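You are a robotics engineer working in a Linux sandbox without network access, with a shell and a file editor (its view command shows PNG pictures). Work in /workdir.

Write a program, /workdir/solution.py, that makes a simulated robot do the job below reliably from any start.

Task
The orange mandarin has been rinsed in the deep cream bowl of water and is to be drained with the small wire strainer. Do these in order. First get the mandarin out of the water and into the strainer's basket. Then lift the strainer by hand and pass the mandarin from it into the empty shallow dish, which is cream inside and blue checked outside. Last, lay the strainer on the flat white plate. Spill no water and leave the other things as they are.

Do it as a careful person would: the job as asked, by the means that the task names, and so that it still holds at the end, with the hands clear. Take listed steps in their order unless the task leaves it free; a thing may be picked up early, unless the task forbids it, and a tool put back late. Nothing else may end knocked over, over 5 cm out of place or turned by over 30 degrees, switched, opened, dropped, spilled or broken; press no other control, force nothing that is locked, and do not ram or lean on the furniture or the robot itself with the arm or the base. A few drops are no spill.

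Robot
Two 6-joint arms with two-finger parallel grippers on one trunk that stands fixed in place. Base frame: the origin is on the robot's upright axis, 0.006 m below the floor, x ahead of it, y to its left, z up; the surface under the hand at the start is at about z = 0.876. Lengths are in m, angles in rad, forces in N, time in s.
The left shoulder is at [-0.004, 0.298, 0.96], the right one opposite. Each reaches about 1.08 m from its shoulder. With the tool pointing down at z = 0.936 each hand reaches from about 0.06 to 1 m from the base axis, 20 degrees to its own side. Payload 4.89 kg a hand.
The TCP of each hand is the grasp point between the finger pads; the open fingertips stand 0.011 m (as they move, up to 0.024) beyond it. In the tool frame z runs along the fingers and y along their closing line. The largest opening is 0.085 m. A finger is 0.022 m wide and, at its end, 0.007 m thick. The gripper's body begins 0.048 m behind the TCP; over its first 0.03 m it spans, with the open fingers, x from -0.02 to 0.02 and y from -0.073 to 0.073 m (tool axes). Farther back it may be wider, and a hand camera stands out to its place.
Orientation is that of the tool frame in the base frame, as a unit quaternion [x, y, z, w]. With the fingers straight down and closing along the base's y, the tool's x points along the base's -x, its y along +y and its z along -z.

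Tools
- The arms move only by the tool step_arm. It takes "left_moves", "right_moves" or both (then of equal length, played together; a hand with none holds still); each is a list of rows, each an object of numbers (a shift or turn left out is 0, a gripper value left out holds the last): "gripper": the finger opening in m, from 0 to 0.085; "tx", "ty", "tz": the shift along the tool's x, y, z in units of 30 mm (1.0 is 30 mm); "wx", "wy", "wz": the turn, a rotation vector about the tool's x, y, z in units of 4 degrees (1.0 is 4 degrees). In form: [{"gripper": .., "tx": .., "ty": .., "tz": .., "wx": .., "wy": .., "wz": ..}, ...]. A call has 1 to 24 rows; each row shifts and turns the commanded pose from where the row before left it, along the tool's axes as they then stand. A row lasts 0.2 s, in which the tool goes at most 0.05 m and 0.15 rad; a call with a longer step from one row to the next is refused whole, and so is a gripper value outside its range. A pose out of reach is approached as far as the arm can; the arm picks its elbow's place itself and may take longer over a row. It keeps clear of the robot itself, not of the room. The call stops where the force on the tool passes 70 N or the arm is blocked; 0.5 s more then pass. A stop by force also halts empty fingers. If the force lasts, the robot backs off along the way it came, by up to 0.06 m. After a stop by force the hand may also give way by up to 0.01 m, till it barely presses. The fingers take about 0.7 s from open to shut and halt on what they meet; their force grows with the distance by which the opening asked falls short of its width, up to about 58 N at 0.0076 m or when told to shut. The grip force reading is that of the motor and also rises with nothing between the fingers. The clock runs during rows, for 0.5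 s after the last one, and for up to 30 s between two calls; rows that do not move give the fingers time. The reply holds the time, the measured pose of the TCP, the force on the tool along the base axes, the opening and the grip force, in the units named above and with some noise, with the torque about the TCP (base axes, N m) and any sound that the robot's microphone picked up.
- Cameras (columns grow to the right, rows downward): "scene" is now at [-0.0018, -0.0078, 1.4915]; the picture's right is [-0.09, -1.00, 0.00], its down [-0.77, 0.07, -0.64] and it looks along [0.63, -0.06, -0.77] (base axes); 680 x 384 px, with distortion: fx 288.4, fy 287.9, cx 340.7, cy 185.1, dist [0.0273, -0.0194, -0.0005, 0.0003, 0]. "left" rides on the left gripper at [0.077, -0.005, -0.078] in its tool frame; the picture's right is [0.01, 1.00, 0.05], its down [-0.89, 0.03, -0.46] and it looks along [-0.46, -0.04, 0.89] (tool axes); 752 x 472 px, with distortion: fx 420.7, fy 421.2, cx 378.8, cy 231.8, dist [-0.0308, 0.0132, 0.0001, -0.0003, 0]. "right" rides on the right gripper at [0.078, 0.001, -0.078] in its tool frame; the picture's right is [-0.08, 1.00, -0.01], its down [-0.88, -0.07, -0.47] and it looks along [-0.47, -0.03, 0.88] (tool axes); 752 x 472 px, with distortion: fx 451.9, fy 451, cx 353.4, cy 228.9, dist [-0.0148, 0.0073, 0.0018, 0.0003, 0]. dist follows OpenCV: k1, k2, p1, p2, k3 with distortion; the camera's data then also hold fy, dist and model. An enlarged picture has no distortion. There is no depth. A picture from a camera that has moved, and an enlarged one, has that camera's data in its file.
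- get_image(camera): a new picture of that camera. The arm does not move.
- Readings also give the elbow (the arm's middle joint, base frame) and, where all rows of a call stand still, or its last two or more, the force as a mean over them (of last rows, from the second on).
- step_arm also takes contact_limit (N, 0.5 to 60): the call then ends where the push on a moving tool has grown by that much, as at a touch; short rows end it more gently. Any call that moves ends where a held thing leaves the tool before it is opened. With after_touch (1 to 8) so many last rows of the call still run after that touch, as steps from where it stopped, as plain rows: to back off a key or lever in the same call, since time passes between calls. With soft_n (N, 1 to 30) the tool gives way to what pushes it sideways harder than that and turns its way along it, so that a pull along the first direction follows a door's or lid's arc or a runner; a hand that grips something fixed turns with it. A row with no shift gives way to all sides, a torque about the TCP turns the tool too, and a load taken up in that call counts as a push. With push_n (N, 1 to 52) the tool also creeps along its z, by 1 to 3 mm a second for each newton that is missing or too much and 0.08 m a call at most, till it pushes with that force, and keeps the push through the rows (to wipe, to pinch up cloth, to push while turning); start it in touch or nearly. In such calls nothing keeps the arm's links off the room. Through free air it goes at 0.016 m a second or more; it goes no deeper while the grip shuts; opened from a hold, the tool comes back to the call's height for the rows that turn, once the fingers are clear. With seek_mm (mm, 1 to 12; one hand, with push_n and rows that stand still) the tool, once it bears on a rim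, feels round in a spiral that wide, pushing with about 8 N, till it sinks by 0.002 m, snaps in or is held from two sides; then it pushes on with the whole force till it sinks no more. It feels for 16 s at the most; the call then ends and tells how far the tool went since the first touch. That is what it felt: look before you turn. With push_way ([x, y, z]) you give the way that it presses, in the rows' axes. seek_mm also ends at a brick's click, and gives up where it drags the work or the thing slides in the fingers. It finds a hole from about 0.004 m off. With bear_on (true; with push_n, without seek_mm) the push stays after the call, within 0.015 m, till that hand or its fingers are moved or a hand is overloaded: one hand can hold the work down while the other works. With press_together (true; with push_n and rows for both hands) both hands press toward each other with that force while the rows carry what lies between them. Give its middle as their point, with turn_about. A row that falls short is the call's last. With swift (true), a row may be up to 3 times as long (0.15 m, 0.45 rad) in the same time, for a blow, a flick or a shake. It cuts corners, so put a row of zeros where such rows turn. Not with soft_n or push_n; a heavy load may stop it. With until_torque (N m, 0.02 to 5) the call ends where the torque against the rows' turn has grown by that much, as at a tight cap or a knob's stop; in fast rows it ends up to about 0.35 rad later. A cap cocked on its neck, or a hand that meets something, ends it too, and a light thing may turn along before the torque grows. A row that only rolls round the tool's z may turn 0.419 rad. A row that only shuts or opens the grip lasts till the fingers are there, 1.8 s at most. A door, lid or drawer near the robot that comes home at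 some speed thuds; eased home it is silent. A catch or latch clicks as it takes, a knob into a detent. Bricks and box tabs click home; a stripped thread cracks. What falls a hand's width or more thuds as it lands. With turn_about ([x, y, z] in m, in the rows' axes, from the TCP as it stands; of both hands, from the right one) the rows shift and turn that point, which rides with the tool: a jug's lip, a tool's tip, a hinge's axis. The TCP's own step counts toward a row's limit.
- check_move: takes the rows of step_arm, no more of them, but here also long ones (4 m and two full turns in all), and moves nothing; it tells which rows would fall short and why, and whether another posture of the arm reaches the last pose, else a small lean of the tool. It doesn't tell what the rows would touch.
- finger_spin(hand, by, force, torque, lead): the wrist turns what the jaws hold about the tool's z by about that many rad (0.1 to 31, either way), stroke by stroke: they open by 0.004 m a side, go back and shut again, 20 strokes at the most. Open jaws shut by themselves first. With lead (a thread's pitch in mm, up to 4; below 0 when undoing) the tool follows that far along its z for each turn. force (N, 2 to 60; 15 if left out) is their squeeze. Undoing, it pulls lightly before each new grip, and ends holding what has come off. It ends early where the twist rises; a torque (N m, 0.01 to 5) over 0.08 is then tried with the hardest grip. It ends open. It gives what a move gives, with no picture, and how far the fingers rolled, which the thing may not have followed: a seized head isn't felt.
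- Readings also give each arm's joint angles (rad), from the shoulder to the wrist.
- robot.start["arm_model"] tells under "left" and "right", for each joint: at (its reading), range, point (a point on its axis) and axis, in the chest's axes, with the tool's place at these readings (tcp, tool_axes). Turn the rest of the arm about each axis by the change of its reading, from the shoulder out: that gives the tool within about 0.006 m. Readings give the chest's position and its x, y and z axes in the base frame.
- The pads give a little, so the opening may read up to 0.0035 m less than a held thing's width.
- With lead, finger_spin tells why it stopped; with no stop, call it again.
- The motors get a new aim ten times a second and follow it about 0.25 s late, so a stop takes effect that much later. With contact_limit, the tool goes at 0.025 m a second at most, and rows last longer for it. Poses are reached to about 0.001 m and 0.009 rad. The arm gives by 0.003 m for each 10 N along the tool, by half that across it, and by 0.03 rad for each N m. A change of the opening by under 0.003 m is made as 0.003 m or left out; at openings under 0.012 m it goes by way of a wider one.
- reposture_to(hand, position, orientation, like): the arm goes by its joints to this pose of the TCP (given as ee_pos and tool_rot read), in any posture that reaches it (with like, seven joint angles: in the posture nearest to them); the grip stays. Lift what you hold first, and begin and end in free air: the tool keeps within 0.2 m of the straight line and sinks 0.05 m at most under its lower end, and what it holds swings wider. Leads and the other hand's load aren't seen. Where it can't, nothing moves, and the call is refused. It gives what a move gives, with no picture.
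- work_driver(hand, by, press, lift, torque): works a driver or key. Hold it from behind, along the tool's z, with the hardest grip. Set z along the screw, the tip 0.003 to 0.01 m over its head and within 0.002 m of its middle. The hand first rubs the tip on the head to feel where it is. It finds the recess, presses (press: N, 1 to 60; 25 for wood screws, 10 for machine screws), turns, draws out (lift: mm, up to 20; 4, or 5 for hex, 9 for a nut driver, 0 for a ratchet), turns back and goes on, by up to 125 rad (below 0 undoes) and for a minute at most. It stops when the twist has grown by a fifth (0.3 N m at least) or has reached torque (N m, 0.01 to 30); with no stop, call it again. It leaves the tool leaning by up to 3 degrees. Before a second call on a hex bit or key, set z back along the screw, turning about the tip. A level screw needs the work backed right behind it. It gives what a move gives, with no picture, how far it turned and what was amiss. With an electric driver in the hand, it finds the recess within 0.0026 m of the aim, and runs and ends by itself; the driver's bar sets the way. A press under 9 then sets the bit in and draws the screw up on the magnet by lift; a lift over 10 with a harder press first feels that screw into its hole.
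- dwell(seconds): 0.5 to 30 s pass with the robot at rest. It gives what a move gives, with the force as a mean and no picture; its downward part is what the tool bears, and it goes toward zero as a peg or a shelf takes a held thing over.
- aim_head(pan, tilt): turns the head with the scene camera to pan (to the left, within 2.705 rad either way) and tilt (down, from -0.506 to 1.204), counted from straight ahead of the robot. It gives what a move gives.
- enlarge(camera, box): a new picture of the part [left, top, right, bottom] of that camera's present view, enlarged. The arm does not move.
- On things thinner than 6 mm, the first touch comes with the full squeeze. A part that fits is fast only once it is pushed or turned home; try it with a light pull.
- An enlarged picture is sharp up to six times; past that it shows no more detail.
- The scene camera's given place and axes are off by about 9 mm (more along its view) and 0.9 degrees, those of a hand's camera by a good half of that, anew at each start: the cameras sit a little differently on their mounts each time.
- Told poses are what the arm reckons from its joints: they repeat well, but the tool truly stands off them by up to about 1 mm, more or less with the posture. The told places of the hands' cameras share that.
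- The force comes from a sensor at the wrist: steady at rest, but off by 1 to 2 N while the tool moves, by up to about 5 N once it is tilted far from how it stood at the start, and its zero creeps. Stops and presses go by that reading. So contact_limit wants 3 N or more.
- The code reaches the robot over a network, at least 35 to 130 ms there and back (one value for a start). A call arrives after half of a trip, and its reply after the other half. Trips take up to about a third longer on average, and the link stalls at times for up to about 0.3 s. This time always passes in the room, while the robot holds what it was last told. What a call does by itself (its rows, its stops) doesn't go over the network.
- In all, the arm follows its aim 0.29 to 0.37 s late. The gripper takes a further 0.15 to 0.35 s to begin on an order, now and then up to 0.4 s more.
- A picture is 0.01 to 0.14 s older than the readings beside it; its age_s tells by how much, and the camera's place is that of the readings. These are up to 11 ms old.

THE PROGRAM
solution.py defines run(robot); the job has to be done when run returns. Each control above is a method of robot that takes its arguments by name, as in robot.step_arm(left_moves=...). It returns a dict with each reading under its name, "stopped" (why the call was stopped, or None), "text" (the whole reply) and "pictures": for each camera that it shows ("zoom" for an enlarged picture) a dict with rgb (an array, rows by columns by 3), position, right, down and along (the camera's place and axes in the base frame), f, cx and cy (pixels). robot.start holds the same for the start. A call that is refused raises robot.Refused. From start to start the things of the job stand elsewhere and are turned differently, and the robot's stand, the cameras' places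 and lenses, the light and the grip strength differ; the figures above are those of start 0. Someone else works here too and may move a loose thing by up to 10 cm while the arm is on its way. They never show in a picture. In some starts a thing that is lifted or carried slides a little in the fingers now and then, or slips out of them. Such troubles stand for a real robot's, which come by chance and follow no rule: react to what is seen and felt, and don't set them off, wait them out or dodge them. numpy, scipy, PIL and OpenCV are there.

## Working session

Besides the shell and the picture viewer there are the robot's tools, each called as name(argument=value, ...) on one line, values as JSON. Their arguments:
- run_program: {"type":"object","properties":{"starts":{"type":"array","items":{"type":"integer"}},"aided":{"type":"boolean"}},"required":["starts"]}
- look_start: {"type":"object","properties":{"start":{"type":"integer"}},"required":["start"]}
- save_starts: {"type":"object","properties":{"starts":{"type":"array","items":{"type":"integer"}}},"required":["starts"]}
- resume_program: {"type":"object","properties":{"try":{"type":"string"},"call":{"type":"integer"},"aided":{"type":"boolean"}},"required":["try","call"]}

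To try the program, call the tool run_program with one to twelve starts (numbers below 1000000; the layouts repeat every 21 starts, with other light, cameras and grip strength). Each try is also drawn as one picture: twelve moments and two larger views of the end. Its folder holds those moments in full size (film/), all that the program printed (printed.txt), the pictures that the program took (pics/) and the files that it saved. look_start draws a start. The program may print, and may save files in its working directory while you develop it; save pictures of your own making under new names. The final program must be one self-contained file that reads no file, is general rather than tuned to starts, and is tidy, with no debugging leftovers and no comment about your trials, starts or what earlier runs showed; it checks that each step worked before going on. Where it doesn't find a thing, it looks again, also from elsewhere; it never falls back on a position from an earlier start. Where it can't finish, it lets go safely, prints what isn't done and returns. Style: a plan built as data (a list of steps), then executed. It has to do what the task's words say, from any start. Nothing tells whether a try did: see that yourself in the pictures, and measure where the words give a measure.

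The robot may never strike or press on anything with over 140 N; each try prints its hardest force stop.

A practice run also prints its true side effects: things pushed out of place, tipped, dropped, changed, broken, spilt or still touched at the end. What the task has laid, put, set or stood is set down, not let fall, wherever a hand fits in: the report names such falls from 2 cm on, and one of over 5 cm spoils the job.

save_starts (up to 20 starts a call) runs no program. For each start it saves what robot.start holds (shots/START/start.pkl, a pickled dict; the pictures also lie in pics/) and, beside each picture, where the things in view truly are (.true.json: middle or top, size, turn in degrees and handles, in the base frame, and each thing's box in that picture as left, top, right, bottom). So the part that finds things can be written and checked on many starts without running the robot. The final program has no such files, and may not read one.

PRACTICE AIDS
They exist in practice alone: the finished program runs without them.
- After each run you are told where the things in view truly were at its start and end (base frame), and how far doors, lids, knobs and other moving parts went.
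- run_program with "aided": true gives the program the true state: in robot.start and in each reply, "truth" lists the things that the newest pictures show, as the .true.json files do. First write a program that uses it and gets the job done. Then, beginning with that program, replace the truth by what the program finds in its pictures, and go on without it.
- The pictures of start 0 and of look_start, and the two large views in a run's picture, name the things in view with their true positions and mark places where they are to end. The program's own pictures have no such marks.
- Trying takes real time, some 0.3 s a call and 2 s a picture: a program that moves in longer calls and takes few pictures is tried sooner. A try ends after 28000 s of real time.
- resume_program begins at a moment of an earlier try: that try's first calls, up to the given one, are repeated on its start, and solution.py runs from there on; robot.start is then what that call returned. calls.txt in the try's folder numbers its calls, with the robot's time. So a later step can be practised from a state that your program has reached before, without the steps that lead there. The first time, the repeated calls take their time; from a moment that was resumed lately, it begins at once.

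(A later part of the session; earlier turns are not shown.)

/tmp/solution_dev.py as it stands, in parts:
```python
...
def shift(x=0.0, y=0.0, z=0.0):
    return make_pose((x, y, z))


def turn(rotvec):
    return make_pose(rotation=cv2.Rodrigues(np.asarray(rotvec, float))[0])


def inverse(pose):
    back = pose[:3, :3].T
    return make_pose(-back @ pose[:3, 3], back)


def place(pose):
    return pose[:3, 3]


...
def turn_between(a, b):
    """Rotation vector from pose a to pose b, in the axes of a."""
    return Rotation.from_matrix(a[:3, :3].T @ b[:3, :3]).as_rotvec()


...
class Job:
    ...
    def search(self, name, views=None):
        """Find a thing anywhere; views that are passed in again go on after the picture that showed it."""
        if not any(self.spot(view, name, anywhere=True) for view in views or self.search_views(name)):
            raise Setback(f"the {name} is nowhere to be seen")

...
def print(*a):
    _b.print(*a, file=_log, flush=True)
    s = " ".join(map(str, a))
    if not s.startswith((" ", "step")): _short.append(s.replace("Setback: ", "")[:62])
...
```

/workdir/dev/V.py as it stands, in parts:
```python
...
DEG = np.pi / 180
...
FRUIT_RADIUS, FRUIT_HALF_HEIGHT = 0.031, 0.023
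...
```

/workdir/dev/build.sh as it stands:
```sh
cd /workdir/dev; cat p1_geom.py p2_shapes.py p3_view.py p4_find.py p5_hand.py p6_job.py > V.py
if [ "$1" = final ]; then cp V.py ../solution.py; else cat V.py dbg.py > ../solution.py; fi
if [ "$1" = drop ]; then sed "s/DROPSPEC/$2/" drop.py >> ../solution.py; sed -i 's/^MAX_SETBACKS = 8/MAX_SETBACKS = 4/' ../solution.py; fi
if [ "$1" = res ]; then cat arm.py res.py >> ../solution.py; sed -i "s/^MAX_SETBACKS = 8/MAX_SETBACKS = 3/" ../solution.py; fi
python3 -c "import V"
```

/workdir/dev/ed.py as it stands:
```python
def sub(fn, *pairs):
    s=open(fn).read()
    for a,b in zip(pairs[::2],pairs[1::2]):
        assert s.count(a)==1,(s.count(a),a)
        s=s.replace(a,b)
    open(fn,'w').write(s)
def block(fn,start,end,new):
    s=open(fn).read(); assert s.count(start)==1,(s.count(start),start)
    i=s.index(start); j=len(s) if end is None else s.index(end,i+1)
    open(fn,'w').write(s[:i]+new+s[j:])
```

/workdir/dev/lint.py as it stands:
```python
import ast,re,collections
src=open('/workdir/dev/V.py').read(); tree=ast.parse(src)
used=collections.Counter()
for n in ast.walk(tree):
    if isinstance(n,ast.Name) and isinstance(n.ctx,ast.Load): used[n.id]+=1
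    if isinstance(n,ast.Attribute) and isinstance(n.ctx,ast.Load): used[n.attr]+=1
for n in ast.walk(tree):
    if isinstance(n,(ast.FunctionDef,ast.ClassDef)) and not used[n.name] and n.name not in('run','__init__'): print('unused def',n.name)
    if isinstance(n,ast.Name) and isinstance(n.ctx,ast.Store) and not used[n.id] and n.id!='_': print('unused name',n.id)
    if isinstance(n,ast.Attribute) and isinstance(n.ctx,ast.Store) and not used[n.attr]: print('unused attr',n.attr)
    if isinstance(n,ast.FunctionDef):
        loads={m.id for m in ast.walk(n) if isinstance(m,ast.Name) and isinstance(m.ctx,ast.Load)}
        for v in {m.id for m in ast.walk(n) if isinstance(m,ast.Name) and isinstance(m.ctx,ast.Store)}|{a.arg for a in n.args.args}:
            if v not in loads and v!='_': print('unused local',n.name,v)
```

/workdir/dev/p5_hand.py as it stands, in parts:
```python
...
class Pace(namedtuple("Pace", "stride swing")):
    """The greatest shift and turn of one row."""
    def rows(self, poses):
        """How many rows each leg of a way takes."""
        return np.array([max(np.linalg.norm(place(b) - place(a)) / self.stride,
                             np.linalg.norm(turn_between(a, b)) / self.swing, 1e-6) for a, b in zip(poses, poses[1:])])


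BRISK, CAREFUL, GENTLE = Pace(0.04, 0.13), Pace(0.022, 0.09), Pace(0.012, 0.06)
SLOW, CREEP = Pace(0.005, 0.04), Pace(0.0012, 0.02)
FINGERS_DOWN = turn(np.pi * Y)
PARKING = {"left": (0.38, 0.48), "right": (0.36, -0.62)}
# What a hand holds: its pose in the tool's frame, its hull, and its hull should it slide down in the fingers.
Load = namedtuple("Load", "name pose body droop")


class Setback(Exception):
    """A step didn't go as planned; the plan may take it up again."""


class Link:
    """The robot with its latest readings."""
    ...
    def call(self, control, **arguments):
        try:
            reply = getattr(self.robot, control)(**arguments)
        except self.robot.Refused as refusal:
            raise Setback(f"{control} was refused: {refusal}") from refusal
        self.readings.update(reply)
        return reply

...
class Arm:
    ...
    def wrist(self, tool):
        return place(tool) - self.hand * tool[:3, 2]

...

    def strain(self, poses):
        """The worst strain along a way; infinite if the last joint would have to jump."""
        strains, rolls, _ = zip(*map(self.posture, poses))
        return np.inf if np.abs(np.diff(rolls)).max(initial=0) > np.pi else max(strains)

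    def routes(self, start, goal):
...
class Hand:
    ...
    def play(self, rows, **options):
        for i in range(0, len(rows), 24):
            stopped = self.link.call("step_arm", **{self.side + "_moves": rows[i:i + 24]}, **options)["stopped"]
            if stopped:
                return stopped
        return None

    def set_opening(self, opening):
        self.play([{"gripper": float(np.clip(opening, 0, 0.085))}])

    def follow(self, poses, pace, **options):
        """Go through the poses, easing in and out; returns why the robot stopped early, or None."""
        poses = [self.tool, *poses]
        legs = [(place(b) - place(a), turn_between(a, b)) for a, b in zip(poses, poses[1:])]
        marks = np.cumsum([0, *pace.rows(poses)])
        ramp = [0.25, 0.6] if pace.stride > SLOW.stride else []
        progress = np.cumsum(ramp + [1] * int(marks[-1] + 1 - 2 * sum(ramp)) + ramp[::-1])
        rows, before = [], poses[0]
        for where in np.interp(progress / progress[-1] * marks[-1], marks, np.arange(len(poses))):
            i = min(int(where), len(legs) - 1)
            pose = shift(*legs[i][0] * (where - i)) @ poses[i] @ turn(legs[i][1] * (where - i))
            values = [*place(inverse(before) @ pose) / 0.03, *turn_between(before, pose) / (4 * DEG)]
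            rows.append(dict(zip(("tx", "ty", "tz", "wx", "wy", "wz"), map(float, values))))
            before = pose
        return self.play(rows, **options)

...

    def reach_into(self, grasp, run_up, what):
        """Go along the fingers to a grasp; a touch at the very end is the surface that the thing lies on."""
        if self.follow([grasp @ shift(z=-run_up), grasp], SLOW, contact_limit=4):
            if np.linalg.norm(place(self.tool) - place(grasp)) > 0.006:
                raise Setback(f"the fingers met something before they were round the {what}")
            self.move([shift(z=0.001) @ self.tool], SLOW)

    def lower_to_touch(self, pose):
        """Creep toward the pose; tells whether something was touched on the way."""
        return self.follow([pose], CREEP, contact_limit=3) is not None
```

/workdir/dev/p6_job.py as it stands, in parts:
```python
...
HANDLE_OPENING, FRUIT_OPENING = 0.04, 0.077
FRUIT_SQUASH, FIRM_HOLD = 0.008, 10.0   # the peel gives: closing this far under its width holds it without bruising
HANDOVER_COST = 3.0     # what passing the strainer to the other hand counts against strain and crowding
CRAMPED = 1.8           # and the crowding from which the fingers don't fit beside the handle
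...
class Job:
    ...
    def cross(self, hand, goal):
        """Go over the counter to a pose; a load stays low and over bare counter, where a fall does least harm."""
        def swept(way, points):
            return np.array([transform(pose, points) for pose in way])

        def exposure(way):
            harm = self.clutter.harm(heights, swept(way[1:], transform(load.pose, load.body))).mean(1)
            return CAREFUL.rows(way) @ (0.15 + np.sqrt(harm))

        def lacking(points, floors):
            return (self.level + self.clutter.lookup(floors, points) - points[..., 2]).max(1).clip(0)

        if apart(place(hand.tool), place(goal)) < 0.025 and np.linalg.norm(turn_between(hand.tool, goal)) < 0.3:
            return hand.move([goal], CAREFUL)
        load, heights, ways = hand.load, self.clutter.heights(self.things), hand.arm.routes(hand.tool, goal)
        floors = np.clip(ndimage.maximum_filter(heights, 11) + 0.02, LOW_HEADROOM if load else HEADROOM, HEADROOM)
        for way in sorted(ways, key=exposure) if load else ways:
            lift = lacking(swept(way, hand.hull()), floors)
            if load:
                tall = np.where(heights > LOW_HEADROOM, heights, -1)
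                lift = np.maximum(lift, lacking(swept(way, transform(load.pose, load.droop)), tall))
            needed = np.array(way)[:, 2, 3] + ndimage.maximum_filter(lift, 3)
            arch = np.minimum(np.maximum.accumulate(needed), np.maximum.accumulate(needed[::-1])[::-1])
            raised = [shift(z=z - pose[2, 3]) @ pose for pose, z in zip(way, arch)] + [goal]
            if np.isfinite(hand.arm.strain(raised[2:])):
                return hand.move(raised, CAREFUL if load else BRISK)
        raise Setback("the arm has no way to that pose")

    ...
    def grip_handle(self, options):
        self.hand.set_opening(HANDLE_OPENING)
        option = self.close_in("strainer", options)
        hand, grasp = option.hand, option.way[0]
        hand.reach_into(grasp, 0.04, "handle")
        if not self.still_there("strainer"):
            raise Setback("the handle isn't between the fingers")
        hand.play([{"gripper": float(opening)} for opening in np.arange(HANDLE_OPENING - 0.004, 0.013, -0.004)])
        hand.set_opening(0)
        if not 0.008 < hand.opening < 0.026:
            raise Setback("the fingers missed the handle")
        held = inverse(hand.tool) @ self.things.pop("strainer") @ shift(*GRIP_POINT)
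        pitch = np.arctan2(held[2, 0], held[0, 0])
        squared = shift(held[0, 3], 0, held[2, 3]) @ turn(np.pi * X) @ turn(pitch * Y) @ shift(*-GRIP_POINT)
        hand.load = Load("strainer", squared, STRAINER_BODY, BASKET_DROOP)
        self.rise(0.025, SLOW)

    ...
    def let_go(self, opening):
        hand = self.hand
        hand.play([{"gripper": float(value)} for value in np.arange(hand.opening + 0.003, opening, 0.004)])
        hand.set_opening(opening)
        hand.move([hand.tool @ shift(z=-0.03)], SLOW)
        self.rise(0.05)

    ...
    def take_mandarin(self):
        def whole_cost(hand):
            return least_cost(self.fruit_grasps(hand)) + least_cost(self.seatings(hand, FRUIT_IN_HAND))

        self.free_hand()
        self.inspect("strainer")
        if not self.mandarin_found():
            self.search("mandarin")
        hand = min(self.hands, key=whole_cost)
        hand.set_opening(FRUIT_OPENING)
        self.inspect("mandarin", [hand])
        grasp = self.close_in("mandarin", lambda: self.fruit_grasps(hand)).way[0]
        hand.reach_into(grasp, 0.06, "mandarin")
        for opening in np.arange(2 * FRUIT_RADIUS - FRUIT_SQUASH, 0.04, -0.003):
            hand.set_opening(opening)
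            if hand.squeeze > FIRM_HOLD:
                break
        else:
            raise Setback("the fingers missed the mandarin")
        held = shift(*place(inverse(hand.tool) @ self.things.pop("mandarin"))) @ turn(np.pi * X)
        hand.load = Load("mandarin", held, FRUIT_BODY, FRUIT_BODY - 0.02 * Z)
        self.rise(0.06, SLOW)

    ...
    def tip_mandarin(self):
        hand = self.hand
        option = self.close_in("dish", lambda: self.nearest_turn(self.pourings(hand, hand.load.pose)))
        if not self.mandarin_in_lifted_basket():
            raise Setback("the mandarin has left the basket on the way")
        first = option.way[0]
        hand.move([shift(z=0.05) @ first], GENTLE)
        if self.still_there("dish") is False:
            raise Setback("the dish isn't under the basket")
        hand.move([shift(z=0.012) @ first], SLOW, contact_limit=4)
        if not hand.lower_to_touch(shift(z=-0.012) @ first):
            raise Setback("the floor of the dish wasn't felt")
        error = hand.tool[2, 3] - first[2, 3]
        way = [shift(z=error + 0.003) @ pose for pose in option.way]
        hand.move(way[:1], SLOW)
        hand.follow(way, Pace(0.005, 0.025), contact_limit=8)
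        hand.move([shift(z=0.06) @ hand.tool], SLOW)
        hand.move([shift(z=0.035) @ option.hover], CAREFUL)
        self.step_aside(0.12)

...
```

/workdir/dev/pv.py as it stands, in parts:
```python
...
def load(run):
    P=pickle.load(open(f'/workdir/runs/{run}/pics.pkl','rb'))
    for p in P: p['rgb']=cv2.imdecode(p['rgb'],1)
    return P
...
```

```bash
cd /workdir && cat > solution.py <<'EOF'
import numpy as np, cv2
def run(robot):
    s=min(("left","right"),key=lambda s:robot.start[s+"_ee_pos"][2])
    out=[]
    def mv(rows): return robot.step_arm(**{s+"_moves":rows})
    def width():
        mv([{"gripper":0.077}])
        p=robot.get_image(camera=s)["pictures"][s]["rgb"].astype(float)
        m=(p[...,0]>1.9*p[...,2])&(p[...,0]>60)
        out.append("[%d]"%m.sum(1).max())
    mv([{"wz":1.125}]*10); width()
    for a in [0.063,0.060,0.057,0.054,0.051]:
        r=mv([{"gripper":a}])
        q=robot.dwell(seconds=1)
        out.append("%.0f:%.1f/%.0f>%.1f/%.0f"%(a*1000,r[s+"_grip_width"]*1000,r[s+"_grasp_force"],q[s+"_grip_width"]*1000,q[s+"_grasp_force"]))
    width()
    print(s," ".join(out))
EOF
cat > /tmp/h.py <<'EOF'
import glob,re,pickle,os,numpy as np
from scipy.spatial.transform import Rotation as R
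rows=[]
for d in sorted(glob.glob('runs/0[2-4]*')):
    if not os.path.exists(d+'/pics.pkl'): continue
    L=open(d+'/log.txt').read().split('\n')
    l=next((l for l in L if re.search(r' w 0.0(5\d|60)',l)),None)
    if not l or not any('step: take the mand' in x for x in L): continue
    n=int(re.search(r'#(\d+)',l).group(1)); side=l.split()[2]; w,f=map(float,re.search(r' w (\S+) (\S+)',l).groups())
    P=pickle.load(open(d+'/pics.pkl','rb'))
    p=[p for p in P if p['n']<n][-1]
    y=R.from_quat(p['read'][side+'_tool_rot']).as_matrix()[:,1]
    rel=(np.degrees(np.arctan2(y[1],y[0]))-p['T']['mandarin']['yaw'])%180
    mx=max([float(re.search(r' w (\S+) (\S+)',x).group(2)) for x in L if ' w ' in x and ' F ' in x])
    rows.append((round(rel),int(d.split('start')[1])%21,d[5:],w,f,mx))
seen=set()
for r in sorted(rows):
    if r[2][4:] not in seen and r[5]>44: print(*r); seen.add(r[2][4:])
EOF
python3 /tmp/h.py
```

```text
6 11 030_start1019 0.0575 26.1 70.0
8 11 037_start11 0.0576 17.9 56.9
15 10 046_start1060 0.0576 25.5 79.7
17 1 030_start1009 0.0575 24.2 87.3
17 1 033_start1030 0.0589 24.3 53.4
20 19 029_start1006 0.057 24.2 86.1
21 3 030_start1011 0.0583 29.0 90.1
21 3 036_start3 0.0577 21.0 75.5
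21 3 046_start1053 0.0576 20.0 62.2
21 12 035_start1041 0.0573 19.6 47.1
21 12 037_start12 0.0573 15.8 73.3
21 12 046_start1062 0.0573 24.1 85.7
22 11 046_start1061 0.0571 18.9 90.1
27 1 036_start1 0.0576 27.4 64.3
27 6 036_start6 0.0572 22.8 65.3
28 14 032_start1022 0.0575 24.1 89.5
28 14 037_start14 0.0593 17.9 45.1
29 5 033_start1034 0.0571 15.7 68.2
29 5 036_start5 0.0589 23.6 50.5
29 5 046_start1055 0.058 34.4 96.4
30 16 032_start1024 0.0568 16.7 90.4
32 17 023_start17 0.0591 25.7 46.2
32 17 035_start1046 0.0572 18.4 78.1
33 8 034_start1037 0.0573 20.3 47.3
33 8 046_start1058 0.058 27.1 90.3
36 12 031_start1020 0.0575 27.7 76.9
39 2 033_start1031 0.0568 16.3 53.3
39 2 035_start1052 0.058 38.6 85.6
39 15 029_start1002 0.0579 30.8 84.1
41 8 030_start1016 0.0575 20.6 69.9
41 18 035_start1047 0.058 22.2 62.0
42 6 046_start1056 0.058 19.4 45.2
42 20 029_start1007 0.0568 15.2 90.4
42 20 029_start20 0.0588 31.6 69.2
42 20 033_start1028 0.0568 16.8 53.1
43 0 036_start0 0.058 20.9 58.2
43 4 033_start1033 0.0588 34.1 87.1
43 5 030_start1013 0.058 26.9 74.7
45 10 032_start1018 0.058 36.9 87.5
45 10 037_start10 0.0568 24.6 94.0
46 7 023_start7 0.0567 22.6 92.3
46 7 030_start1015 0.0581 23.4 88.6
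46 17 029_start1004 0.0583 30.2 83.3
48 8 037_start8 0.0585 32.5 71.2
49 4 046_start1054 0.0583 22.9 49.6
49 9 034_start1038 0.0571 15.9 73.7
49 9 046_start1059 0.0583 27.5 96.2
51 19 023_start19 0.0583 25.3 59.2
51 19 033_start1027 0.0584 32.5 51.4
54 2 036_start2 0.058 23.2 62.2
54 15 023_start15 0.0569 19.8 96.3
57 6 033_start1035 0.0577 21.4 93.6
58 0 033_start1029 0.0588 19.7 54.1
58 4 023_start4 0.0576 17.2 46.7
76 7 033_start1036 0.0564 15.3 44.4
76 7 046_start1057 0.0502 39.5 73.9
77 1 035_start1051 0.0573 23.4 57.3
101 13 035_start1042 0.0588 24.5 44.4
101 18 023_start18 0.0576 35.4 84.2
116 18 031_start1005 0.0576 19.2 52.5
```

resume_program(try="046_start1057", call=39)

```text
start 1057: the program ran to its end; ended at 79 s after 15 calls; force stops 0; side effects: mandarin broken; the hand isn't clear of mandarin; picture: runs/052_start1057/film.png
truly, at the start (base frame, m): mandarin middle [0.434, 0.284, 0.905], turned -96.0 degrees; tea strainer middle [0.547, -0.17, 0.898], turned 116.0 degrees; checked dish middle [0.386, 0.007, 0.89], turned -87.0 degrees; side plate middle [0.69, 0.476, 0.884], turned 162.0 degrees; cereal bowl middle [0.434, 0.284, 0.908], turned -96.0 degrees; enamel mug middle [0.61, 0.164, 0.914], turned 155.0 degrees; sponge middle [0.67, -0.387, 0.892]; tea bag middle [0.62, 0.254, 0.878]; milk pan middle [0.736, -0.287, 0.923], turned 116.0 degrees; tea bag middle [0.619, 0.319, 0.878]; enamel mug middle [0.729, 0.018, 0.914], turned -178.0 degrees; linen drawer middle [0.509, -0.191, 0.745], slid to 0.0 (shut 0.0, open 0.36)
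truly, at the end (base frame, m): mandarin middle [0.435, 0.285, 0.905], turned -96.0 degrees; tea strainer middle [0.547, -0.17, 0.898], turned 116.0 degrees; checked dish middle [0.386, 0.007, 0.89], turned -87.0 degrees; side plate middle [0.69, 0.476, 0.884], turned 162.0 degrees; cereal bowl middle [0.434, 0.284, 0.908], turned -96.0 degrees; tea bag middle [0.619, 0.319, 0.878]; tea bag middle [0.62, 0.254, 0.878]; enamel mug middle [0.61, 0.164, 0.914], turned 155.0 degrees; utensil drawer middle [0.47, 0.483, 0.745], slid to 0.0 (shut 0.0, open 0.36); draining board middle [0.611, -0.623, 0.88], turned -86.0 degrees; enamel mug middle [0.729, 0.018, 0.914], turned -178.0 degrees; sugar bowl middle [0.858, 0.175, 0.907], turned -83.0 degrees; sugar bowl lid middle [0.858, 0.175, 0.95], turned -83.0 degrees; left igniter button middle [0.501, -0.886, 0.871], slid to -0.0 (shut 0.0, open 0.003)
truly, parts that move: linen drawer slides from 0 (shut) to 360 (open) mm: 0 at the start, 0 to 0 on the way, 0 at the end; utensil drawer slides from 0 (shut) to 360 (open) mm: 0 at the start, 0 to 0 on the way, 0 at the end; left igniter button slides from 0 (shut) to 3 (open) mm: -0 at the start, -0 to -0 on the way, -0 at the end
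left [256] 63:63.1/0>63.1/0 60:60.4/1>60.4/0 57:57.8/17>57.8/17 54:56.6/22>56.6/22 51:58.1/0>51.7/0 [219]
```

```bash
cd /workdir && cat > solution.py <<'EOF'
import numpy as np, cv2
def run(robot):
    s=min(("left","right"),key=lambda s:robot.start[s+"_ee_pos"][2])
    f=open("log.txt","w")
    def mv(rows): return robot.step_arm(**{s+"_moves":rows})
    def rd(r): return "%.1f/%.1f"%(r[s+"_grip_width"]*1000,r[s+"_grasp_force"])
    def width():
        mv([{"gripper":0.074}])
        p=robot.get_image(camera=s)["pictures"][s]["rgb"].astype(float)
        m=(p[...,0]>1.9*p[...,2])&(p[...,0]>60)
        return m.sum(1).max()
    print(width(),file=f)
    for a in np.repeat([0.0595,0.059,0.0585,0.058,0.0575,0.057],3):
        a=float(a)
        mv([{"gripper":a+0.0035}])
        r=mv([{"gripper":a}])
        q=robot.dwell(seconds=1)
        print(a,rd(r),rd(q),q[s+"_force"],width(),file=f)
    f.close()
EOF
```

```text
(no output)
```

resume_program(try="046_start1057", call=39)

```text
start 1057: the program ran to its end; ended at 166 s after 92 calls; force stops 0; side effects: mandarin broken; the hand isn't clear of mandarin; picture: runs/053_start1057/film.png
truly, at the start (base frame, m): mandarin middle [0.434, 0.284, 0.905], turned -96.0 degrees; tea strainer middle [0.547, -0.17, 0.898], turned 116.0 degrees; checked dish middle [0.386, 0.007, 0.89], turned -87.0 degrees; side plate middle [0.69, 0.476, 0.884], turned 162.0 degrees; cereal bowl middle [0.434, 0.284, 0.908], turned -96.0 degrees; enamel mug middle [0.61, 0.164, 0.914], turned 155.0 degrees; sponge middle [0.67, -0.387, 0.892]; tea bag middle [0.62, 0.254, 0.878]; milk pan middle [0.736, -0.287, 0.923], turned 116.0 degrees; tea bag middle [0.619, 0.319, 0.878]; enamel mug middle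 [0.729, 0.018, 0.914], turned -178.0 degrees; linen drawer middle [0.509, -0.191, 0.745], slid to 0.0 (shut 0.0, open 0.36)
truly, at the end (base frame, m): mandarin middle [0.434, 0.285, 0.905], turned -95.0 degrees; tea strainer middle [0.547, -0.17, 0.898], turned 116.0 degrees; checked dish middle [0.386, 0.007, 0.89], turned -87.0 degrees; side plate middle [0.69, 0.476, 0.884], turned 162.0 degrees; cereal bowl middle [0.434, 0.284, 0.908], turned -96.0 degrees; tea bag middle [0.619, 0.319, 0.878]; tea bag middle [0.62, 0.254, 0.878]; enamel mug middle [0.61, 0.164, 0.914], turned 155.0 degrees; utensil drawer middle [0.47, 0.483, 0.745], slid to 0.0 (shut 0.0, open 0.36); draining board middle [0.611, -0.623, 0.88], turned -86.0 degrees; enamel mug middle [0.729, 0.018, 0.914], turned -178.0 degrees; sugar bowl middle [0.858, 0.175, 0.907], turned -83.0 degrees; sugar bowl lid middle [0.858, 0.175, 0.95], turned -83.0 degrees; left igniter button middle [0.501, -0.886, 0.871], slid to -0.0 (shut 0.0, open 0.003)
truly, parts that move: linen drawer slides from 0 (shut) to 360 (open) mm: 0 at the start, 0 to 0 on the way, 0 at the end; utensil drawer slides from 0 (shut) to 360 (open) mm: 0 at the start, 0 to 0 on the way, 0 at the end; left igniter button slides from 0 (shut) to 3 (open) mm: -0 at the start, -0 to -0 on the way, -0 at the end
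```

```bash
cd /workdir && cat $(ls -d runs/* | tail -1)/log.txt
```

```text
271
0.0595 59.7/1.9 59.7/2.0 [0.3, -0.3, 0.0] 271
0.0595 60.0/1.5 60.0/1.5 [0.1, -0.3, 0.4] 267
0.0595 60.0/1.4 60.0/1.1 [0.3, -0.5, 0.2] 271
0.059 59.7/2.4 59.7/2.6 [0.5, -0.4, 0.3] 273
0.059 58.5/6.8 58.5/6.8 [0.6, -0.4, 0.9] 272
0.059 59.7/2.5 59.7/2.4 [0.4, -0.5, 0.6] 272
0.0585 59.3/3.9 59.3/4.0 [0.4, -0.4, 0.6] 271
0.0585 58.5/6.4 58.5/6.5 [0.4, 0.0, 1.1] 274
0.0585 58.5/6.3 58.5/6.4 [0.3, -0.2, 0.8] 268
0.058 58.9/4.3 58.9/4.4 [0.6, -0.3, 0.6] 273
0.058 58.5/6.6 58.5/6.5 [1.0, -0.5, 1.2] 270
0.058 58.9/4.7 58.9/3.8 [0.6, -0.1, 0.4] 274
0.0575 60.8/0.6 57.8/0.1 [-0.5, 0.0, -0.2] 254
0.0575 57.8/0.0 57.8/0.0 [-0.6, 0.0, -0.1] 253
0.0575 57.8/0.1 57.8/0.0 [-0.8, 0.1, -0.1] 252
0.057 57.8/0.1 57.8/0.0 [-0.4, 0.2, -0.1] 254
0.057 56.6/0.0 56.6/0.0 [-0.4, 0.1, 0.0] 254
0.057 56.6/0.1 56.6/0.1 [-0.4, -0.1, 0.1] 253
```

```bash
cd /workdir/dev && mkdir -p bak46 && cp p?_*.py bak46/ && cat > /tmp/e.py <<'EOF'
from ed import *
sub('p5_hand.py', '''    def strain(self, poses):
        """The worst strain along a way; infinite if the last joint would have to jump."""
        strains, rolls, _ = zip(*map(self.posture, poses))
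        return np.inf if np.abs(np.diff(rolls)).max(initial=0) > np.pi else max(strains)
''', '''    def strain(self, poses, first=0):
        """The worst strain along a way, from the first pose on; infinite if the last joint would have to jump."""
        strains, rolls, _ = zip(*map(self.posture, poses))
        return np.inf if np.abs(np.diff(rolls)).max(initial=0) > np.pi else max(strains[first:])
''')
sub('p6_job.py', 'hand.arm.strain(raised[2:])', 'hand.arm.strain(raised, first=2)')
sub('p5_hand.py', '''        for i in range(0, len(rows), 24):
            stopped = self.link.call("step_arm", **{self.side + "_moves": rows[i:i + 24]}, **options)["stopped"]
            if stopped:
                return stopped
        return None
''', '''        return self.link.call("step_arm", **{self.side + "_moves": rows}, **options)["stopped"]
''')
block('p5_hand.py', '    def follow(self', '    def reach_into', '''    def pinch(self, width, squeeze):
        """Close from that width on until the grip squeezes so much; tells whether it did."""
        for opening in np.arange(width, 0.8 * width, -0.0006):
            # The jaws make no small moves, so each try starts from a wider opening.
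            self.set_opening(opening + 0.004)
            self.set_opening(opening)
            if self.squeeze > squeeze:
                return True
        return False

    def follow(self, poses, pace, **options):
        """Go through the poses; returns why the robot stopped early, or None."""
        def row(before, after):
            values = [*place(inverse(before) @ after) / 0.03, *turn_between(before, after) / (4 * DEG)]
            return dict(zip(("tx", "ty", "tz", "wx", "wy", "wz"), map(float, values)))

        track = pace.track([self.tool, *poses])
        for part in (track[i:i + MAX_ROWS + 1] for i in range(0, len(track) - 1, MAX_ROWS)):
            stopped = self.play(list(map(row, part, part[1:])), **options)
            if stopped:
                return stopped
            if TOLERANCE.rows([self.tool, part[-1]])[0] > 1:
                self.arm.unreached.append(self.arm.wrist(part[-1]))
                raise Setback(f"the {self.side} hand fell short")
        return None

    def move(self, poses, pace, **options):
        """Like follow, for ways on which nothing should be met."""
        stopped = self.follow(poses, pace, **options)
        if stopped:
            raise Setback(stopped)

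''')
sub('p5_hand.py', '''for a, b in zip(poses, poses[1:])])


BRISK''', '''for a, b in zip(poses, poses[1:])])

    def track(self, poses):
        """A way's first pose and its pose after each row, easing in and out."""
        marks = np.cumsum([0, *self.rows(poses)])
        ramp = [0.25, 0.6] if self.stride > SLOW.stride else []
        progress = np.cumsum([0] + ramp + [1] * int(marks[-1] + 1 - 2 * sum(ramp)) + ramp[::-1])
        track = []
        for where in np.interp(progress / progress[-1] * marks[-1], marks, np.arange(len(poses))):
            i = min(int(where), len(poses) - 2)
            a, b, share = poses[i], poses[i + 1], where - i
            track.append(shift(*share * (place(b) - place(a))) @ a @ turn(share * turn_between(a, b)))
        return track


BRISK''')
sub('p5_hand.py', '''SLOW, CREEP = Pace(0.005, 0.04), Pace(0.0012, 0.02)
''', '''SLOW, CREEP = Pace(0.005, 0.04), Pace(0.0012, 0.02)
TOLERANCE = Pace(0.012, 0.1)    # a hand that ends farther from its pose has fallen short
MAX_ROWS = 24
''')
sub('p6_job.py', '''FRUIT_SQUASH, FIRM_HOLD = 0.008, 10.0   # the peel gives: closing this far under its width holds it without bruising
''', '''LIGHT_HOLD = 4.5        # a squeeze (N) that holds the mandarin and leaves no dent
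''')
sub('p6_job.py', '''        for opening in np.arange(2 * FRUIT_RADIUS - FRUIT_SQUASH, 0.04, -0.003):
            hand.set_opening(opening)
            if hand.squeeze > FIRM_HOLD:
                break
        else:
''', '''        if not hand.pinch(2 * FRUIT_RADIUS, LIGHT_HOLD):
''')
sub('p6_job.py', 'hand.lower_to_touch(shift(z=-0.012) @ first)', 'hand.lower_to_touch(shift(z=-0.02) @ first)')
EOF
cat ed.py; PYTHONPATH=. python3 /tmp/e.py && awk 'length>120' p?_*.py; bash build.sh && python3 lint.py; sed -n '/    def play/,$p' p5_hand.py | head -70; cat dbg.py
```

```text
def sub(fn, *pairs):
    s=open(fn).read()
    for a,b in zip(pairs[::2],pairs[1::2]):
        assert s.count(a)==1,(s.count(a),a)
        s=s.replace(a,b)
    open(fn,'w').write(s)
def block(fn,start,end,new):
    s=open(fn).read(); assert s.count(start)==1,(s.count(start),start)
    i=s.index(start); j=len(s) if end is None else s.index(end,i+1)
    open(fn,'w').write(s[:i]+new+s[j:])
    def play(self, rows, **options):
        return self.link.call("step_arm", **{self.side + "_moves": rows}, **options)["stopped"]

    def set_opening(self, opening):
        self.play([{"gripper": float(np.clip(opening, 0, 0.085))}])

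    def pinch(self, width, squeeze):
        """Close from that width on until the grip squeezes so much; tells whether it did."""
        for opening in np.arange(width, 0.8 * width, -0.0006):
            # The jaws make no small moves, so each try starts from a wider opening.
            self.set_opening(opening + 0.004)
            self.set_opening(opening)
            if self.squeeze > squeeze:
                return True
        return False

    def follow(self, poses, pace, **options):
        """Go through the poses; returns why the robot stopped early, or None."""
        def row(before, after):
            values = [*place(inverse(before) @ after) / 0.03, *turn_between(before, after) / (4 * DEG)]
            return dict(zip(("tx", "ty", "tz", "wx", "wy", "wz"), map(float, values)))

        track = pace.track([self.tool, *poses])
        for part in (track[i:i + MAX_ROWS + 1] for i in range(0, len(track) - 1, MAX_ROWS)):
            stopped = self.play(list(map(row, part, part[1:])), **options)
            if stopped:
                return stopped
            if TOLERANCE.rows([self.tool, part[-1]])[0] > 1:
                self.arm.unreached.append(self.arm.wrist(part[-1]))
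                raise Setback(f"the {self.side} hand fell short")
        return None

    def move(self, poses, pace, **options):
        """Like follow, for ways on which nothing should be met."""
        stopped = self.follow(poses, pace, **options)
        if stopped:
            raise Setback(stopped)

    def reach_into(self, grasp, run_up, what):
        """Go along the fingers to a grasp; a touch at the very end is the surface that the thing lies on."""
        if self.follow([grasp @ shift(z=-run_up), grasp], SLOW, contact_limit=4):
            if np.linalg.norm(place(self.tool) - place(grasp)) > 0.006:
                raise Setback(f"the fingers met something before they were round the {what}")
            self.move([shift(z=0.001) @ self.tool], SLOW)

    def lower_to_touch(self, pose):
        """Creep toward the pose; tells whether something was touched on the way."""
        return self.follow([pose], CREEP, contact_limit=3) is not None




# ======== development logging
import builtins as _b, pickle as _pk, time as _tm, traceback as _tb
_log = open("log.txt", "w"); _T = {}; _O = {}; _maps = []; _pics = []; _short = []
_KEYS = {"mandarin": "mandarin", "tea strainer": "strainer", "checked dish": "dish", "side plate": "plate", "cereal bowl": "bowl"}
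def print(*a):
    _b.print(*a, file=_log, flush=True)
    s = " ".join(map(str, a))
    if not s.startswith((" ", "step")): _short.append(s.replace("Setback: ", "")[:62])
def _f(v, k=1e3): return "[" + " ".join("%.1f" % (x * k) for x in v) + "]"
_call = Link.call
def _c(self, control, **kw):
    r = _call(self, control, **kw); self.n = getattr(self, "n", 0) + 1
    for t in r.get("truth") or []:
        n = _KEYS.get(t["name"])
        if not n and t.get("size") and t.get("centre"):
            same = [k for k in _O if k[0] == t["name"] and apart(_O[k]["centre"], t["centre"]) < 0.095]
            if not same: _O[(t["name"], len(_O))] = t
            else:
                k = min(same, key=lambda k: apart(_O[k]["centre"], t["centre"]))
                if apart(_O[k]["centre"], t["centre"]) > 0.003: print("MOVED", t["name"], _f(np.subtract(t["centre"], _O[k]["centre"]))); _O[k] = t
        if n:
            o = _T.get(n)
            if o is None or np.abs(np.subtract(o["centre"], t["centre"])).max() > 0.0015 or abs(o["tilt"] - t["tilt"]) > 1:
                print("      truth", n, t["centre"], "yaw", t["yaw"], "tilt", t["tilt"])
            _T[n] = t
    if control == "step_arm":
        h = "left" if "left_moves" in kw else "right"
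        print("    #%d t%.0f %s rows %d" % (self.n, r["t"], h, len(kw[h + "_moves"])), r[h + "_ee_pos"], "w", r[h + "_grip_width"], r[h + "_grasp_force"], "F", r[h + "_force"], "q6", r[h + "_joint angles"][-1], (r["stopped"] or "")[:90], *[l for l in r["text"].split("\n") if "sound" in l or "heard" in l or "thud" in l])
    for p in (r.get("pictures") or {}).values():
        _pics.append(dict(p, n=self.n, cam=kw.get("camera"), read={k: v for k, v in self.readings.items() if k not in ("pictures", "truth", "arm_model")}, T=dict(_T)))
        print("    #%d pic %d %s" % (self.n, len(_pics) - 1, kw.get("camera")))
    return r
Link.call = _c
_bf = best_fit; _last = [None]
def best_fit(fits):
    _last[0] = [(round(f.support, 2), round(float(f.scale), 2)) for f in fits]; return _bf(fits)
_spot = Job.spot
def _s(self, view, name, *a, **k):
    _last[0] = None; ok = _spot(self, view, name, *a, **k); e = ""
    if ok:
        P = self.things[name]; c = transform(P, [-0.0475, 0, -0.0035]) if name == "strainer" else place(P)
        e = _f(c) + (" err " + _f(c - _T[name]["centre"]) if name in _T else "")
        if name == "strainer": e += " ypr " + _f(Rotation.from_matrix(P[:3, :3]).as_euler("ZYX"), 1 / DEG)
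        if name == "mandarin": e += " in %s" % (self.mandarin_in,)
    print("  spot", name, ok, e, _last[0]); return ok
Job.spot = _s
def _wrapgrip(fn):
    def w(self, view):
        _last[0] = None; r = fn(self, view); L = self.hand.load; P = self.hand.tool @ L.pose
        c = transform(P, [-0.0475, 0, -0.0035]) if L.name == "strainer" else place(P)
        print("  grip", L.name, _f(place(L.pose)), _f(Rotation.from_matrix((turn(np.pi * X) @ L.pose)[:3, :3]).as_euler("YZX"), 1 / DEG) if L.name == "strainer" else "", "err " + _f(c - _T[L.name]["centre"]) if L.name in _T else "", _last[0]); return r
    return w
Job.check_fruit_grip = _wrapgrip(Job.check_fruit_grip); Job.measure_strainer_grip = _wrapgrip(Job.measure_strainer_grip)
_ch = cheapest
def cheapest(options, what):
    o = _ch(options, what); print("  choose", what, o.hand.side, "%.2f" % o.cost, "of", sum(np.isfinite(x.cost) for x in options)); return o
_cross = Job.cross
def _cr(self, hand, goal):
    if not hand.load: return _cross(self, hand, goal)
    mv = hand.move
    def m(way, pace, **k):
        P = np.array([transform(p, hand.hull()) for p in way]); low = P[..., 2].min(1) - self.level; gaps = []
        for t in list(_O.values()) + [_T[n] for n in ("bowl", "dish", "plate") if n in _T]:
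            c, s = t["centre"], t["size"]
            if max(s[:2]) < 0.3: gaps.append((round(1e3 * np.hypot((np.hypot(P[..., 0] - c[0], P[..., 1] - c[1]) - max(s[:2]) / 2).clip(0), (P[..., 2] - c[2] - s[2] / 2).clip(0)).min()), t["name"]))
        print("  carry", hand.load.name, "low", " ".join("%.0f" % (v * 100) for v in low[::3]), sorted(gaps)[:3])
        _maps.append(dict(h=self.clutter.heights(self.things), P=P, O=list(_O.values()), low=low))
        return mv(way, pace, **k)
    hand.move = m
    try: return _cross(self, hand, goal)
    finally: del hand.move
Job.cross = _cr
_run = run
def run(robot):
    t0 = _tm.process_time()
    try: _run(robot)
    except Exception: print("CRASH", _tb.format_exc()); _b.print(_tb.format_exc()[-600:])
    finally:
        for p in _pics: p["rgb"] = cv2.imencode(".png", np.ascontiguousarray(p["rgb"]))[1]
        _pk.dump(_maps, open("maps.pkl", "wb"))
        _pk.dump(_pics, open("pics.pkl", "wb")); _b.print(" | ".join(_short)[-700:], "| cpu %.0f pics %d" % (_tm.process_time() - t0, len(_pics)))
```

```bash
cd /workdir/dev && cat > /tmp/e.py <<'EOF'
from ed import *
sub('p5_hand.py', '''    def pinch(self''', '''    def ease_opening(self, opening):
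        """Move the fingers in the smallest steps that they make."""
        count = max(1, int(abs(opening - self.opening) / 0.004))
        self.play([{"gripper": float(value)} for value in np.linspace(self.opening, opening, count + 1)[1:]])

    def pinch(self''')
sub('p6_job.py', '''        hand.play([{"gripper": float(opening)} for opening in np.arange(HANDLE_OPENING - 0.004, 0.013, -0.004)])
''', '''        hand.ease_opening(0.016)
''', '''        hand.play([{"gripper": float(value)} for value in np.arange(hand.opening + 0.003, opening, 0.004)])
        hand.set_opening(opening)
''', '''        hand.ease_opening(opening - 0.004)
        hand.set_opening(opening)
''')
EOF
PYTHONPATH=. python3 /tmp/e.py && awk 'length>120' p?_*.py; bash build.sh && python3 lint.py
cat > mg.py <<'EOF'
import sys,glob,re
for d in sorted(glob.glob('/workdir/runs/'+sys.argv[1])):
    L=open(d+'/log.txt').read().split('\n')
    i=next(k for k,l in enumerate(L) if l.startswith('step: take the mandarin'))
    j=next((k for k,l in enumerate(L) if l.startswith('step: lift')),len(L))
    ws=[re.search(r' w (\S+) (\S+)',l).groups() for l in L[i:j] if ' w ' in l]
    print(d[14:],' '.join('%.1f/%s'%(1e3*float(a),b) for a,b in ws if float(b)>0.5),'|',*[l.split('err')[1].replace(' None','') for l in L[i:j] if 'grip mand' in l])
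EOF
```

```text
(no output)
```

run_program(starts=[1053,1057,1003,1032,14,1055], aided=true)

```text
start 1053: the program ran to its end; ended at 225 s after 127 calls; force stops 0; side effects: none; picture: runs/054_start1053/film.png
truly, at the start (base frame, m): mandarin middle [0.457, 0.22, 0.906], turned -83.0 degrees; tea strainer middle [0.532, -0.268, 0.899], turned -171.0 degrees; checked dish middle [0.5, -0.066, 0.89], turned 22.0 degrees; side plate middle [0.676, 0.406, 0.885], turned 159.0 degrees; cereal bowl middle [0.457, 0.22, 0.909], turned -83.0 degrees; tea bag middle [0.642, 0.182, 0.878]; enamel mug middle [0.664, 0.078, 0.915], turned 143.0 degrees; tea bag middle [0.646, 0.246, 0.878]; sponge middle [0.61, -0.455, 0.891]; enamel mug middle [0.71, -0.06, 0.915], turned -169.0 degrees; sugar bowl lid middle [0.867, 0.045, 0.95], turned -104.0 degrees; milk pan middle [0.796, -0.358, 0.924], turned 46.0 degrees; sugar bowl middle [0.867, 0.045, 0.907], turned -104.0 degrees
truly, at the end (base frame, m): mandarin middle [0.484, -0.087, 0.902], turned -45.0 degrees; tea strainer middle [0.675, 0.412, 0.909], turned -74.0 degrees; checked dish middle [0.494, -0.07, 0.89], turned 22.0 degrees; side plate middle [0.676, 0.406, 0.885], turned 159.0 degrees; draining board middle [0.569, -0.692, 0.88], turned -90.0 degrees; cereal bowl middle [0.457, 0.22, 0.909], turned -83.0 degrees; sponge middle [0.61, -0.455, 0.891]
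truly, parts that move: dial turns from 0 (shut) to 355 (open) degrees: 0 at the start, 0 to 0 on the way, 0 at the end; utensil drawer slides from 0 (shut) to 360 (open) mm: 0 at the start, 0 to 0 on the way, 0 at the end; linen drawer slides from 0 (shut) to 360 (open) mm: 0 at the start, 0 to 0 on the way, 0 at the end; main switch turns from 0 (shut) to 48 (open) degrees: 48 at the start, 48 to 48 on the way, 48 at the end; water pump switch turns from 0 (shut) to 48 (open) degrees: 48 at the start, 48 to 48 on the way, 48 at the end; fridge switch turns from 0 (shut) to 48 (open) degrees: 48 at the start, 48 to 48 on the way, 48 at the end; bench light switch turns from 0 (shut) to 48 (open) degrees: 48 at the start, 48 to 48 on the way, 48 at the end; aisle light switch turns from 0 (shut) to 48 (open) degrees: -0 at the start, -0 to -0 on the way, -0 at the end
Done. | cpu 14 pics 45

start 1057: the program ran to its end; ended at 251 s after 143 calls; force stops 0; side effects: mandarin broken; picture: runs/054_start1057/film.png
truly, at the start (base frame, m): mandarin middle [0.434, 0.284, 0.905], turned -96.0 degrees; tea strainer middle [0.547, -0.17, 0.898], turned 116.0 degrees; checked dish middle [0.386, 0.007, 0.89], turned -87.0 degrees; side plate middle [0.69, 0.476, 0.884], turned 162.0 degrees; cereal bowl middle [0.434, 0.284, 0.908], turned -96.0 degrees; enamel mug middle [0.61, 0.164, 0.914], turned 155.0 degrees; sponge middle [0.67, -0.387, 0.892]; tea bag middle [0.62, 0.254, 0.878]; milk pan middle [0.736, -0.287, 0.923], turned 116.0 degrees; tea bag middle [0.619, 0.319, 0.878]; enamel mug middle [0.729, 0.018, 0.914], turned -178.0 degrees; linen drawer middle [0.509, -0.191, 0.745], slid to 0.0 (shut 0.0, open 0.36)
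truly, at the end (base frame, m): mandarin middle [0.376, -0.002, 0.902], turned -19.0 degrees; tea strainer middle [0.689, 0.486, 0.908], turned -90.0 degrees; checked dish middle [0.384, 0.009, 0.89], turned -88.0 degrees; side plate middle [0.69, 0.476, 0.884], turned 162.0 degrees; cereal bowl middle [0.434, 0.284, 0.908], turned -96.0 degrees; draining board middle [0.611, -0.623, 0.88], turned -86.0 degrees; tea bag middle [0.619, 0.319, 0.878]; left igniter button middle [0.501, -0.886, 0.871], slid to -0.0 (shut 0.0, open 0.003)
truly, parts that move: linen drawer slides from 0 (shut) to 360 (open) mm: 0 at the start, 0 to 0 on the way, 0 at the end; left igniter button slides from 0 (shut) to 3 (open) mm: -0 at the start, -0 to -0 on the way, -0 at the end; utensil drawer slides from 0 (shut) to 360 (open) mm: 0 at the start, 0 to 0 on the way, 0 at the end; dial turns from 0 (shut) to 355 (open) degrees: 0 at the start, 0 to 0 on the way, 0 at the end; aisle light switch turns from 0 (shut) to 48 (open) degrees: -0 at the start, -0 to -0 on the way, -0 at the end; washing-up liquid pump slides from 0 (shut) to 13 (open) mm: -0 at the start, -0 to -0 on the way, -0 at the end; spray bottle trigger turns from 0 (shut) to 20 (open) degrees: -0 at the start, -0 to -0 on the way, -0 at the end
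Done. | cpu 13 pics 45

start 1003: the program ran to its end; ended at 247 s after 137 calls; force stops 0; side effects: none; picture: runs/054_start1003/film.png
truly, at the start (base frame, m): mandarin middle [0.494, 0.267, 0.895], turned -77.0 degrees; tea strainer middle [0.566, -0.207, 0.887], turned 128.0 degrees; checked dish middle [0.565, 0.003, 0.879], turned 162.0 degrees; side plate middle [0.808, 0.325, 0.874], turned -88.0 degrees; cereal bowl middle [0.494, 0.267, 0.898], turned -77.0 degrees; tea bag middle [0.681, 0.24, 0.867]; sponge middle [0.748, -0.359, 0.88]; enamel mug middle [0.738, 0.095, 0.904], turned -147.0 degrees; tea bag middle [0.678, 0.305, 0.867]; enamel mug middle [0.711, -0.04, 0.904], turned -85.0 degrees
truly, at the end (base frame, m): mandarin middle [0.555, 0.004, 0.891], turned -36.0 degrees; tea strainer middle [0.807, 0.333, 0.897], turned -74.0 degrees; checked dish middle [0.568, 0.007, 0.879], turned 162.0 degrees; side plate middle [0.808, 0.325, 0.874], turned -88.0 degrees; cereal bowl middle [0.494, 0.267, 0.898], turned -77.0 degrees
truly, parts that move: utensil drawer slides from 0 (shut) to 360 (open) mm: 0 at the start, 0 to 0 on the way, 0 at the end; dial turns from 0 (shut) to 355 (open) degrees: 0 at the start, 0 to 0 on the way, 0 at the end; linen drawer slides from 0 (shut) to 360 (open) mm: 0 at the start, 0 to 0 on the way, 0 at the end; washing-up liquid pump slides from 0 (shut) to 13 (open) mm: -0 at the start, -0 to -0 on the way, -0 at the end
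Done. | cpu 13 pics 45

start 1032: the program ran to its end; ended at 239 s after 133 calls; force stops 0; side effects: none; picture: runs/054_start1032/film.png
truly, at the start (base frame, m): mandarin middle [0.457, 0.22, 0.906], turned -83.0 degrees; tea strainer middle [0.532, -0.269, 0.899], turned -171.0 degrees; checked dish middle [0.5, -0.066, 0.89], turned 22.0 degrees; side plate middle [0.676, 0.406, 0.885], turned 159.0 degrees; cereal bowl middle [0.457, 0.22, 0.909], turned -83.0 degrees; sponge middle [0.61, -0.455, 0.891]; milk pan middle [0.796, -0.359, 0.924], turned 46.0 degrees; enamel mug middle [0.664, 0.078, 0.915], turned 143.0 degrees; tea bag middle [0.642, 0.181, 0.878]; enamel mug middle [0.71, -0.06, 0.915], turned -169.0 degrees; tea bag middle [0.646, 0.246, 0.878]; main switch middle [0.904, -0.334, 0.944], turned to 48.0 degrees (shut 0.0, open 48.0); water pump switch middle [0.904, -0.379, 0.944], turned to 48.0 degrees (shut 0.0, open 48.0); linen drawer middle [0.498, -0.254, 0.746], slid to 0.0 (shut 0.0, open 0.36); kettle lid middle [0.919, -0.138, 0.988], turned 153.0 degrees; fridge switch middle [0.903, -0.425, 0.944], turned to 48.0 degrees (shut 0.0, open 48.0)
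truly, at the end (base frame, m): mandarin middle [0.494, -0.066, 0.902], turned -17.0 degrees; tea strainer middle [0.674, 0.411, 0.909], turned -59.0 degrees; checked dish middle [0.503, -0.064, 0.89], turned 21.0 degrees; side plate middle [0.676, 0.406, 0.885], turned 159.0 degrees; draining board middle [0.569, -0.692, 0.88], turned -90.0 degrees; cereal bowl middle [0.457, 0.22, 0.909], turned -83.0 degrees; sponge middle [0.61, -0.455, 0.891]
truly, parts that move: main switch turns from 0 (shut) to 48 (open) degrees: 48 at the start, 48 to 48 on the way, 48 at the end; water pump switch turns from 0 (shut) to 48 (open) degrees: 48 at the start, 48 to 48 on the way, 48 at the end; linen drawer slides from 0 (shut) to 360 (open) mm: 0 at the start, 0 to 0 on the way, 0 at the end; fridge switch turns from 0 (shut) to 48 (open) degrees: 48 at the start, 48 to 48 on the way, 48 at the end; bench light switch turns from 0 (shut) to 48 (open) degrees: 48 at the start, 48 to 48 on the way, 48 at the end; dial turns from 0 (shut) to 355 (open) degrees: 0 at the start, 0 to 0 on the way, 0 at the end; utensil drawer slides from 0 (shut) to 360 (open) mm: 0 at the start, 0 to 0 on the way, 0 at the end; aisle light switch turns from 0 (shut) to 48 (open) degrees: -0 at the start, -0 to -0 on the way, -0 at the end
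Done. | cpu 13 pics 45

start 14: the program ran to its end; ended at 230 s after 128 calls; force stops 0; side effects: none; picture: runs/054_start14/film.png
truly, at the start (base frame, m): mandarin middle [0.517, 0.094, 0.894], turned -85.0 degrees; tea strainer middle [0.448, -0.359, 0.887], turned 36.0 degrees; checked dish middle [0.484, -0.102, 0.878], turned -58.0 degrees; side plate middle [0.858, 0.235, 0.873], turned 83.0 degrees; enamel mug middle [0.682, -0.217, 0.903], turned 173.0 degrees; cereal bowl middle [0.517, 0.094, 0.897], turned -85.0 degrees; milk pan middle [0.73, -0.453, 0.909], turned 98.0 degrees; sponge middle [0.628, -0.592, 0.879]; kettle lid middle [0.882, -0.288, 0.976], turned 149.0 degrees; stove kettle middle [0.893, -0.296, 0.955], turned 149.0 degrees; main switch middle [0.899, -0.46, 0.932], turned to 48.0 degrees (shut 0.0, open 48.0); water pump switch middle [0.895, -0.506, 0.932], turned to 48.0 degrees (shut 0.0, open 48.0); linen drawer middle [0.499, -0.353, 0.734], slid to 0.0 (shut 0.0, open 0.36); tea bag middle [0.671, 0.071, 0.866]; fridge switch middle [0.891, -0.551, 0.932], turned to 48.0 degrees (shut 0.0, open 48.0)
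truly, at the end (base frame, m): mandarin middle [0.46, -0.12, 0.891], turned -170.0 degrees; tea strainer middle [0.856, 0.241, 0.897], turned -60.0 degrees; checked dish middle [0.48, -0.107, 0.878], turned -56.0 degrees; side plate middle [0.858, 0.235, 0.873], turned 83.0 degrees; draining board middle [0.54, -0.795, 0.868], turned -94.0 degrees; sponge middle [0.628, -0.592, 0.879]
truly, parts that move: main switch turns from 0 (shut) to 48 (open) degrees: 48 at the start, 48 to 48 on the way, 48 at the end; water pump switch turns from 0 (shut) to 48 (open) degrees: 48 at the start, 48 to 48 on the way, 48 at the end; linen drawer slides from 0 (shut) to 360 (open) mm: 0 at the start, 0 to 0 on the way, 0 at the end; fridge switch turns from 0 (shut) to 48 (open) degrees: 48 at the start, 48 to 48 on the way, 48 at the end; utensil drawer slides from 0 (shut) to 360 (open) mm: 0 at the start, 0 to 0 on the way, 0 at the end; dial turns from 0 (shut) to 355 (open) degrees: 0 at the start, 0 to 0 on the way, 0 at the end; washing-up liquid pump slides from 0 (shut) to 13 (open) mm: -0 at the start, -0 to -0 on the way, -0 at the end; spray bottle trigger turns from 0 (shut) to 20 (open) degrees: -0 at the start, -0 to -0 on the way, -0 at the end
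Done. | cpu 14 pics 44

start 1055: the program ran to its end; ended at 221 s after 121 calls; force stops 0; side effects: none; picture: runs/054_start1055/film.png
truly, at the start (base frame, m): mandarin middle [0.457, 0.228, 0.906], turned -90.0 degrees; tea strainer middle [0.455, -0.231, 0.898], turned 153.0 degrees; checked dish middle [0.43, 0.038, 0.89], turned -72.0 degrees; side plate middle [0.786, 0.272, 0.885], turned -80.0 degrees; cereal bowl middle [0.457, 0.229, 0.909], turned -90.0 degrees; enamel mug middle [0.668, 0.147, 0.915], turned 153.0 degrees; tea bag middle [0.647, 0.22, 0.878]; tea bag middle [0.644, 0.285, 0.878]; enamel mug middle [0.651, -0.013, 0.915], turned -170.0 degrees; sugar bowl lid middle [0.865, 0.063, 0.946], turned -83.0 degrees; sponge middle [0.72, -0.442, 0.891]
truly, at the end (base frame, m): mandarin middle [0.418, 0.035, 0.902], turned -32.0 degrees; tea strainer middle [0.787, 0.278, 0.909], turned -90.0 degrees; checked dish middle [0.43, 0.037, 0.89], turned -72.0 degrees; side plate middle [0.786, 0.272, 0.885], turned -80.0 degrees; cereal bowl middle [0.457, 0.229, 0.909], turned -90.0 degrees; dial middle [0.618, 0.664, 0.923], turned to 0.0 degrees (shut 0.0, open 355.0); kitchen timer middle [0.618, 0.664, 0.892], turned -102.0 degrees; draining board middle [0.669, -0.657, 0.88], turned -84.0 degrees
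truly, parts that move: dial turns from 0 (shut) to 355 (open) degrees: 0 at the start, 0 to 0 on the way, 0 at the end; utensil drawer slides from 0 (shut) to 360 (open) mm: 0 at the start, 0 to 0 on the way, 0 at the end; linen drawer slides from 0 (shut) to 360 (open) mm: 0 at the start, 0 to 0 on the way, 0 at the end; washing-up liquid pump slides from 0 (shut) to 13 (open) mm: -0 at the start, -0 to -0 on the way, -0 at the end
Done. | cpu 13 pics 43
```

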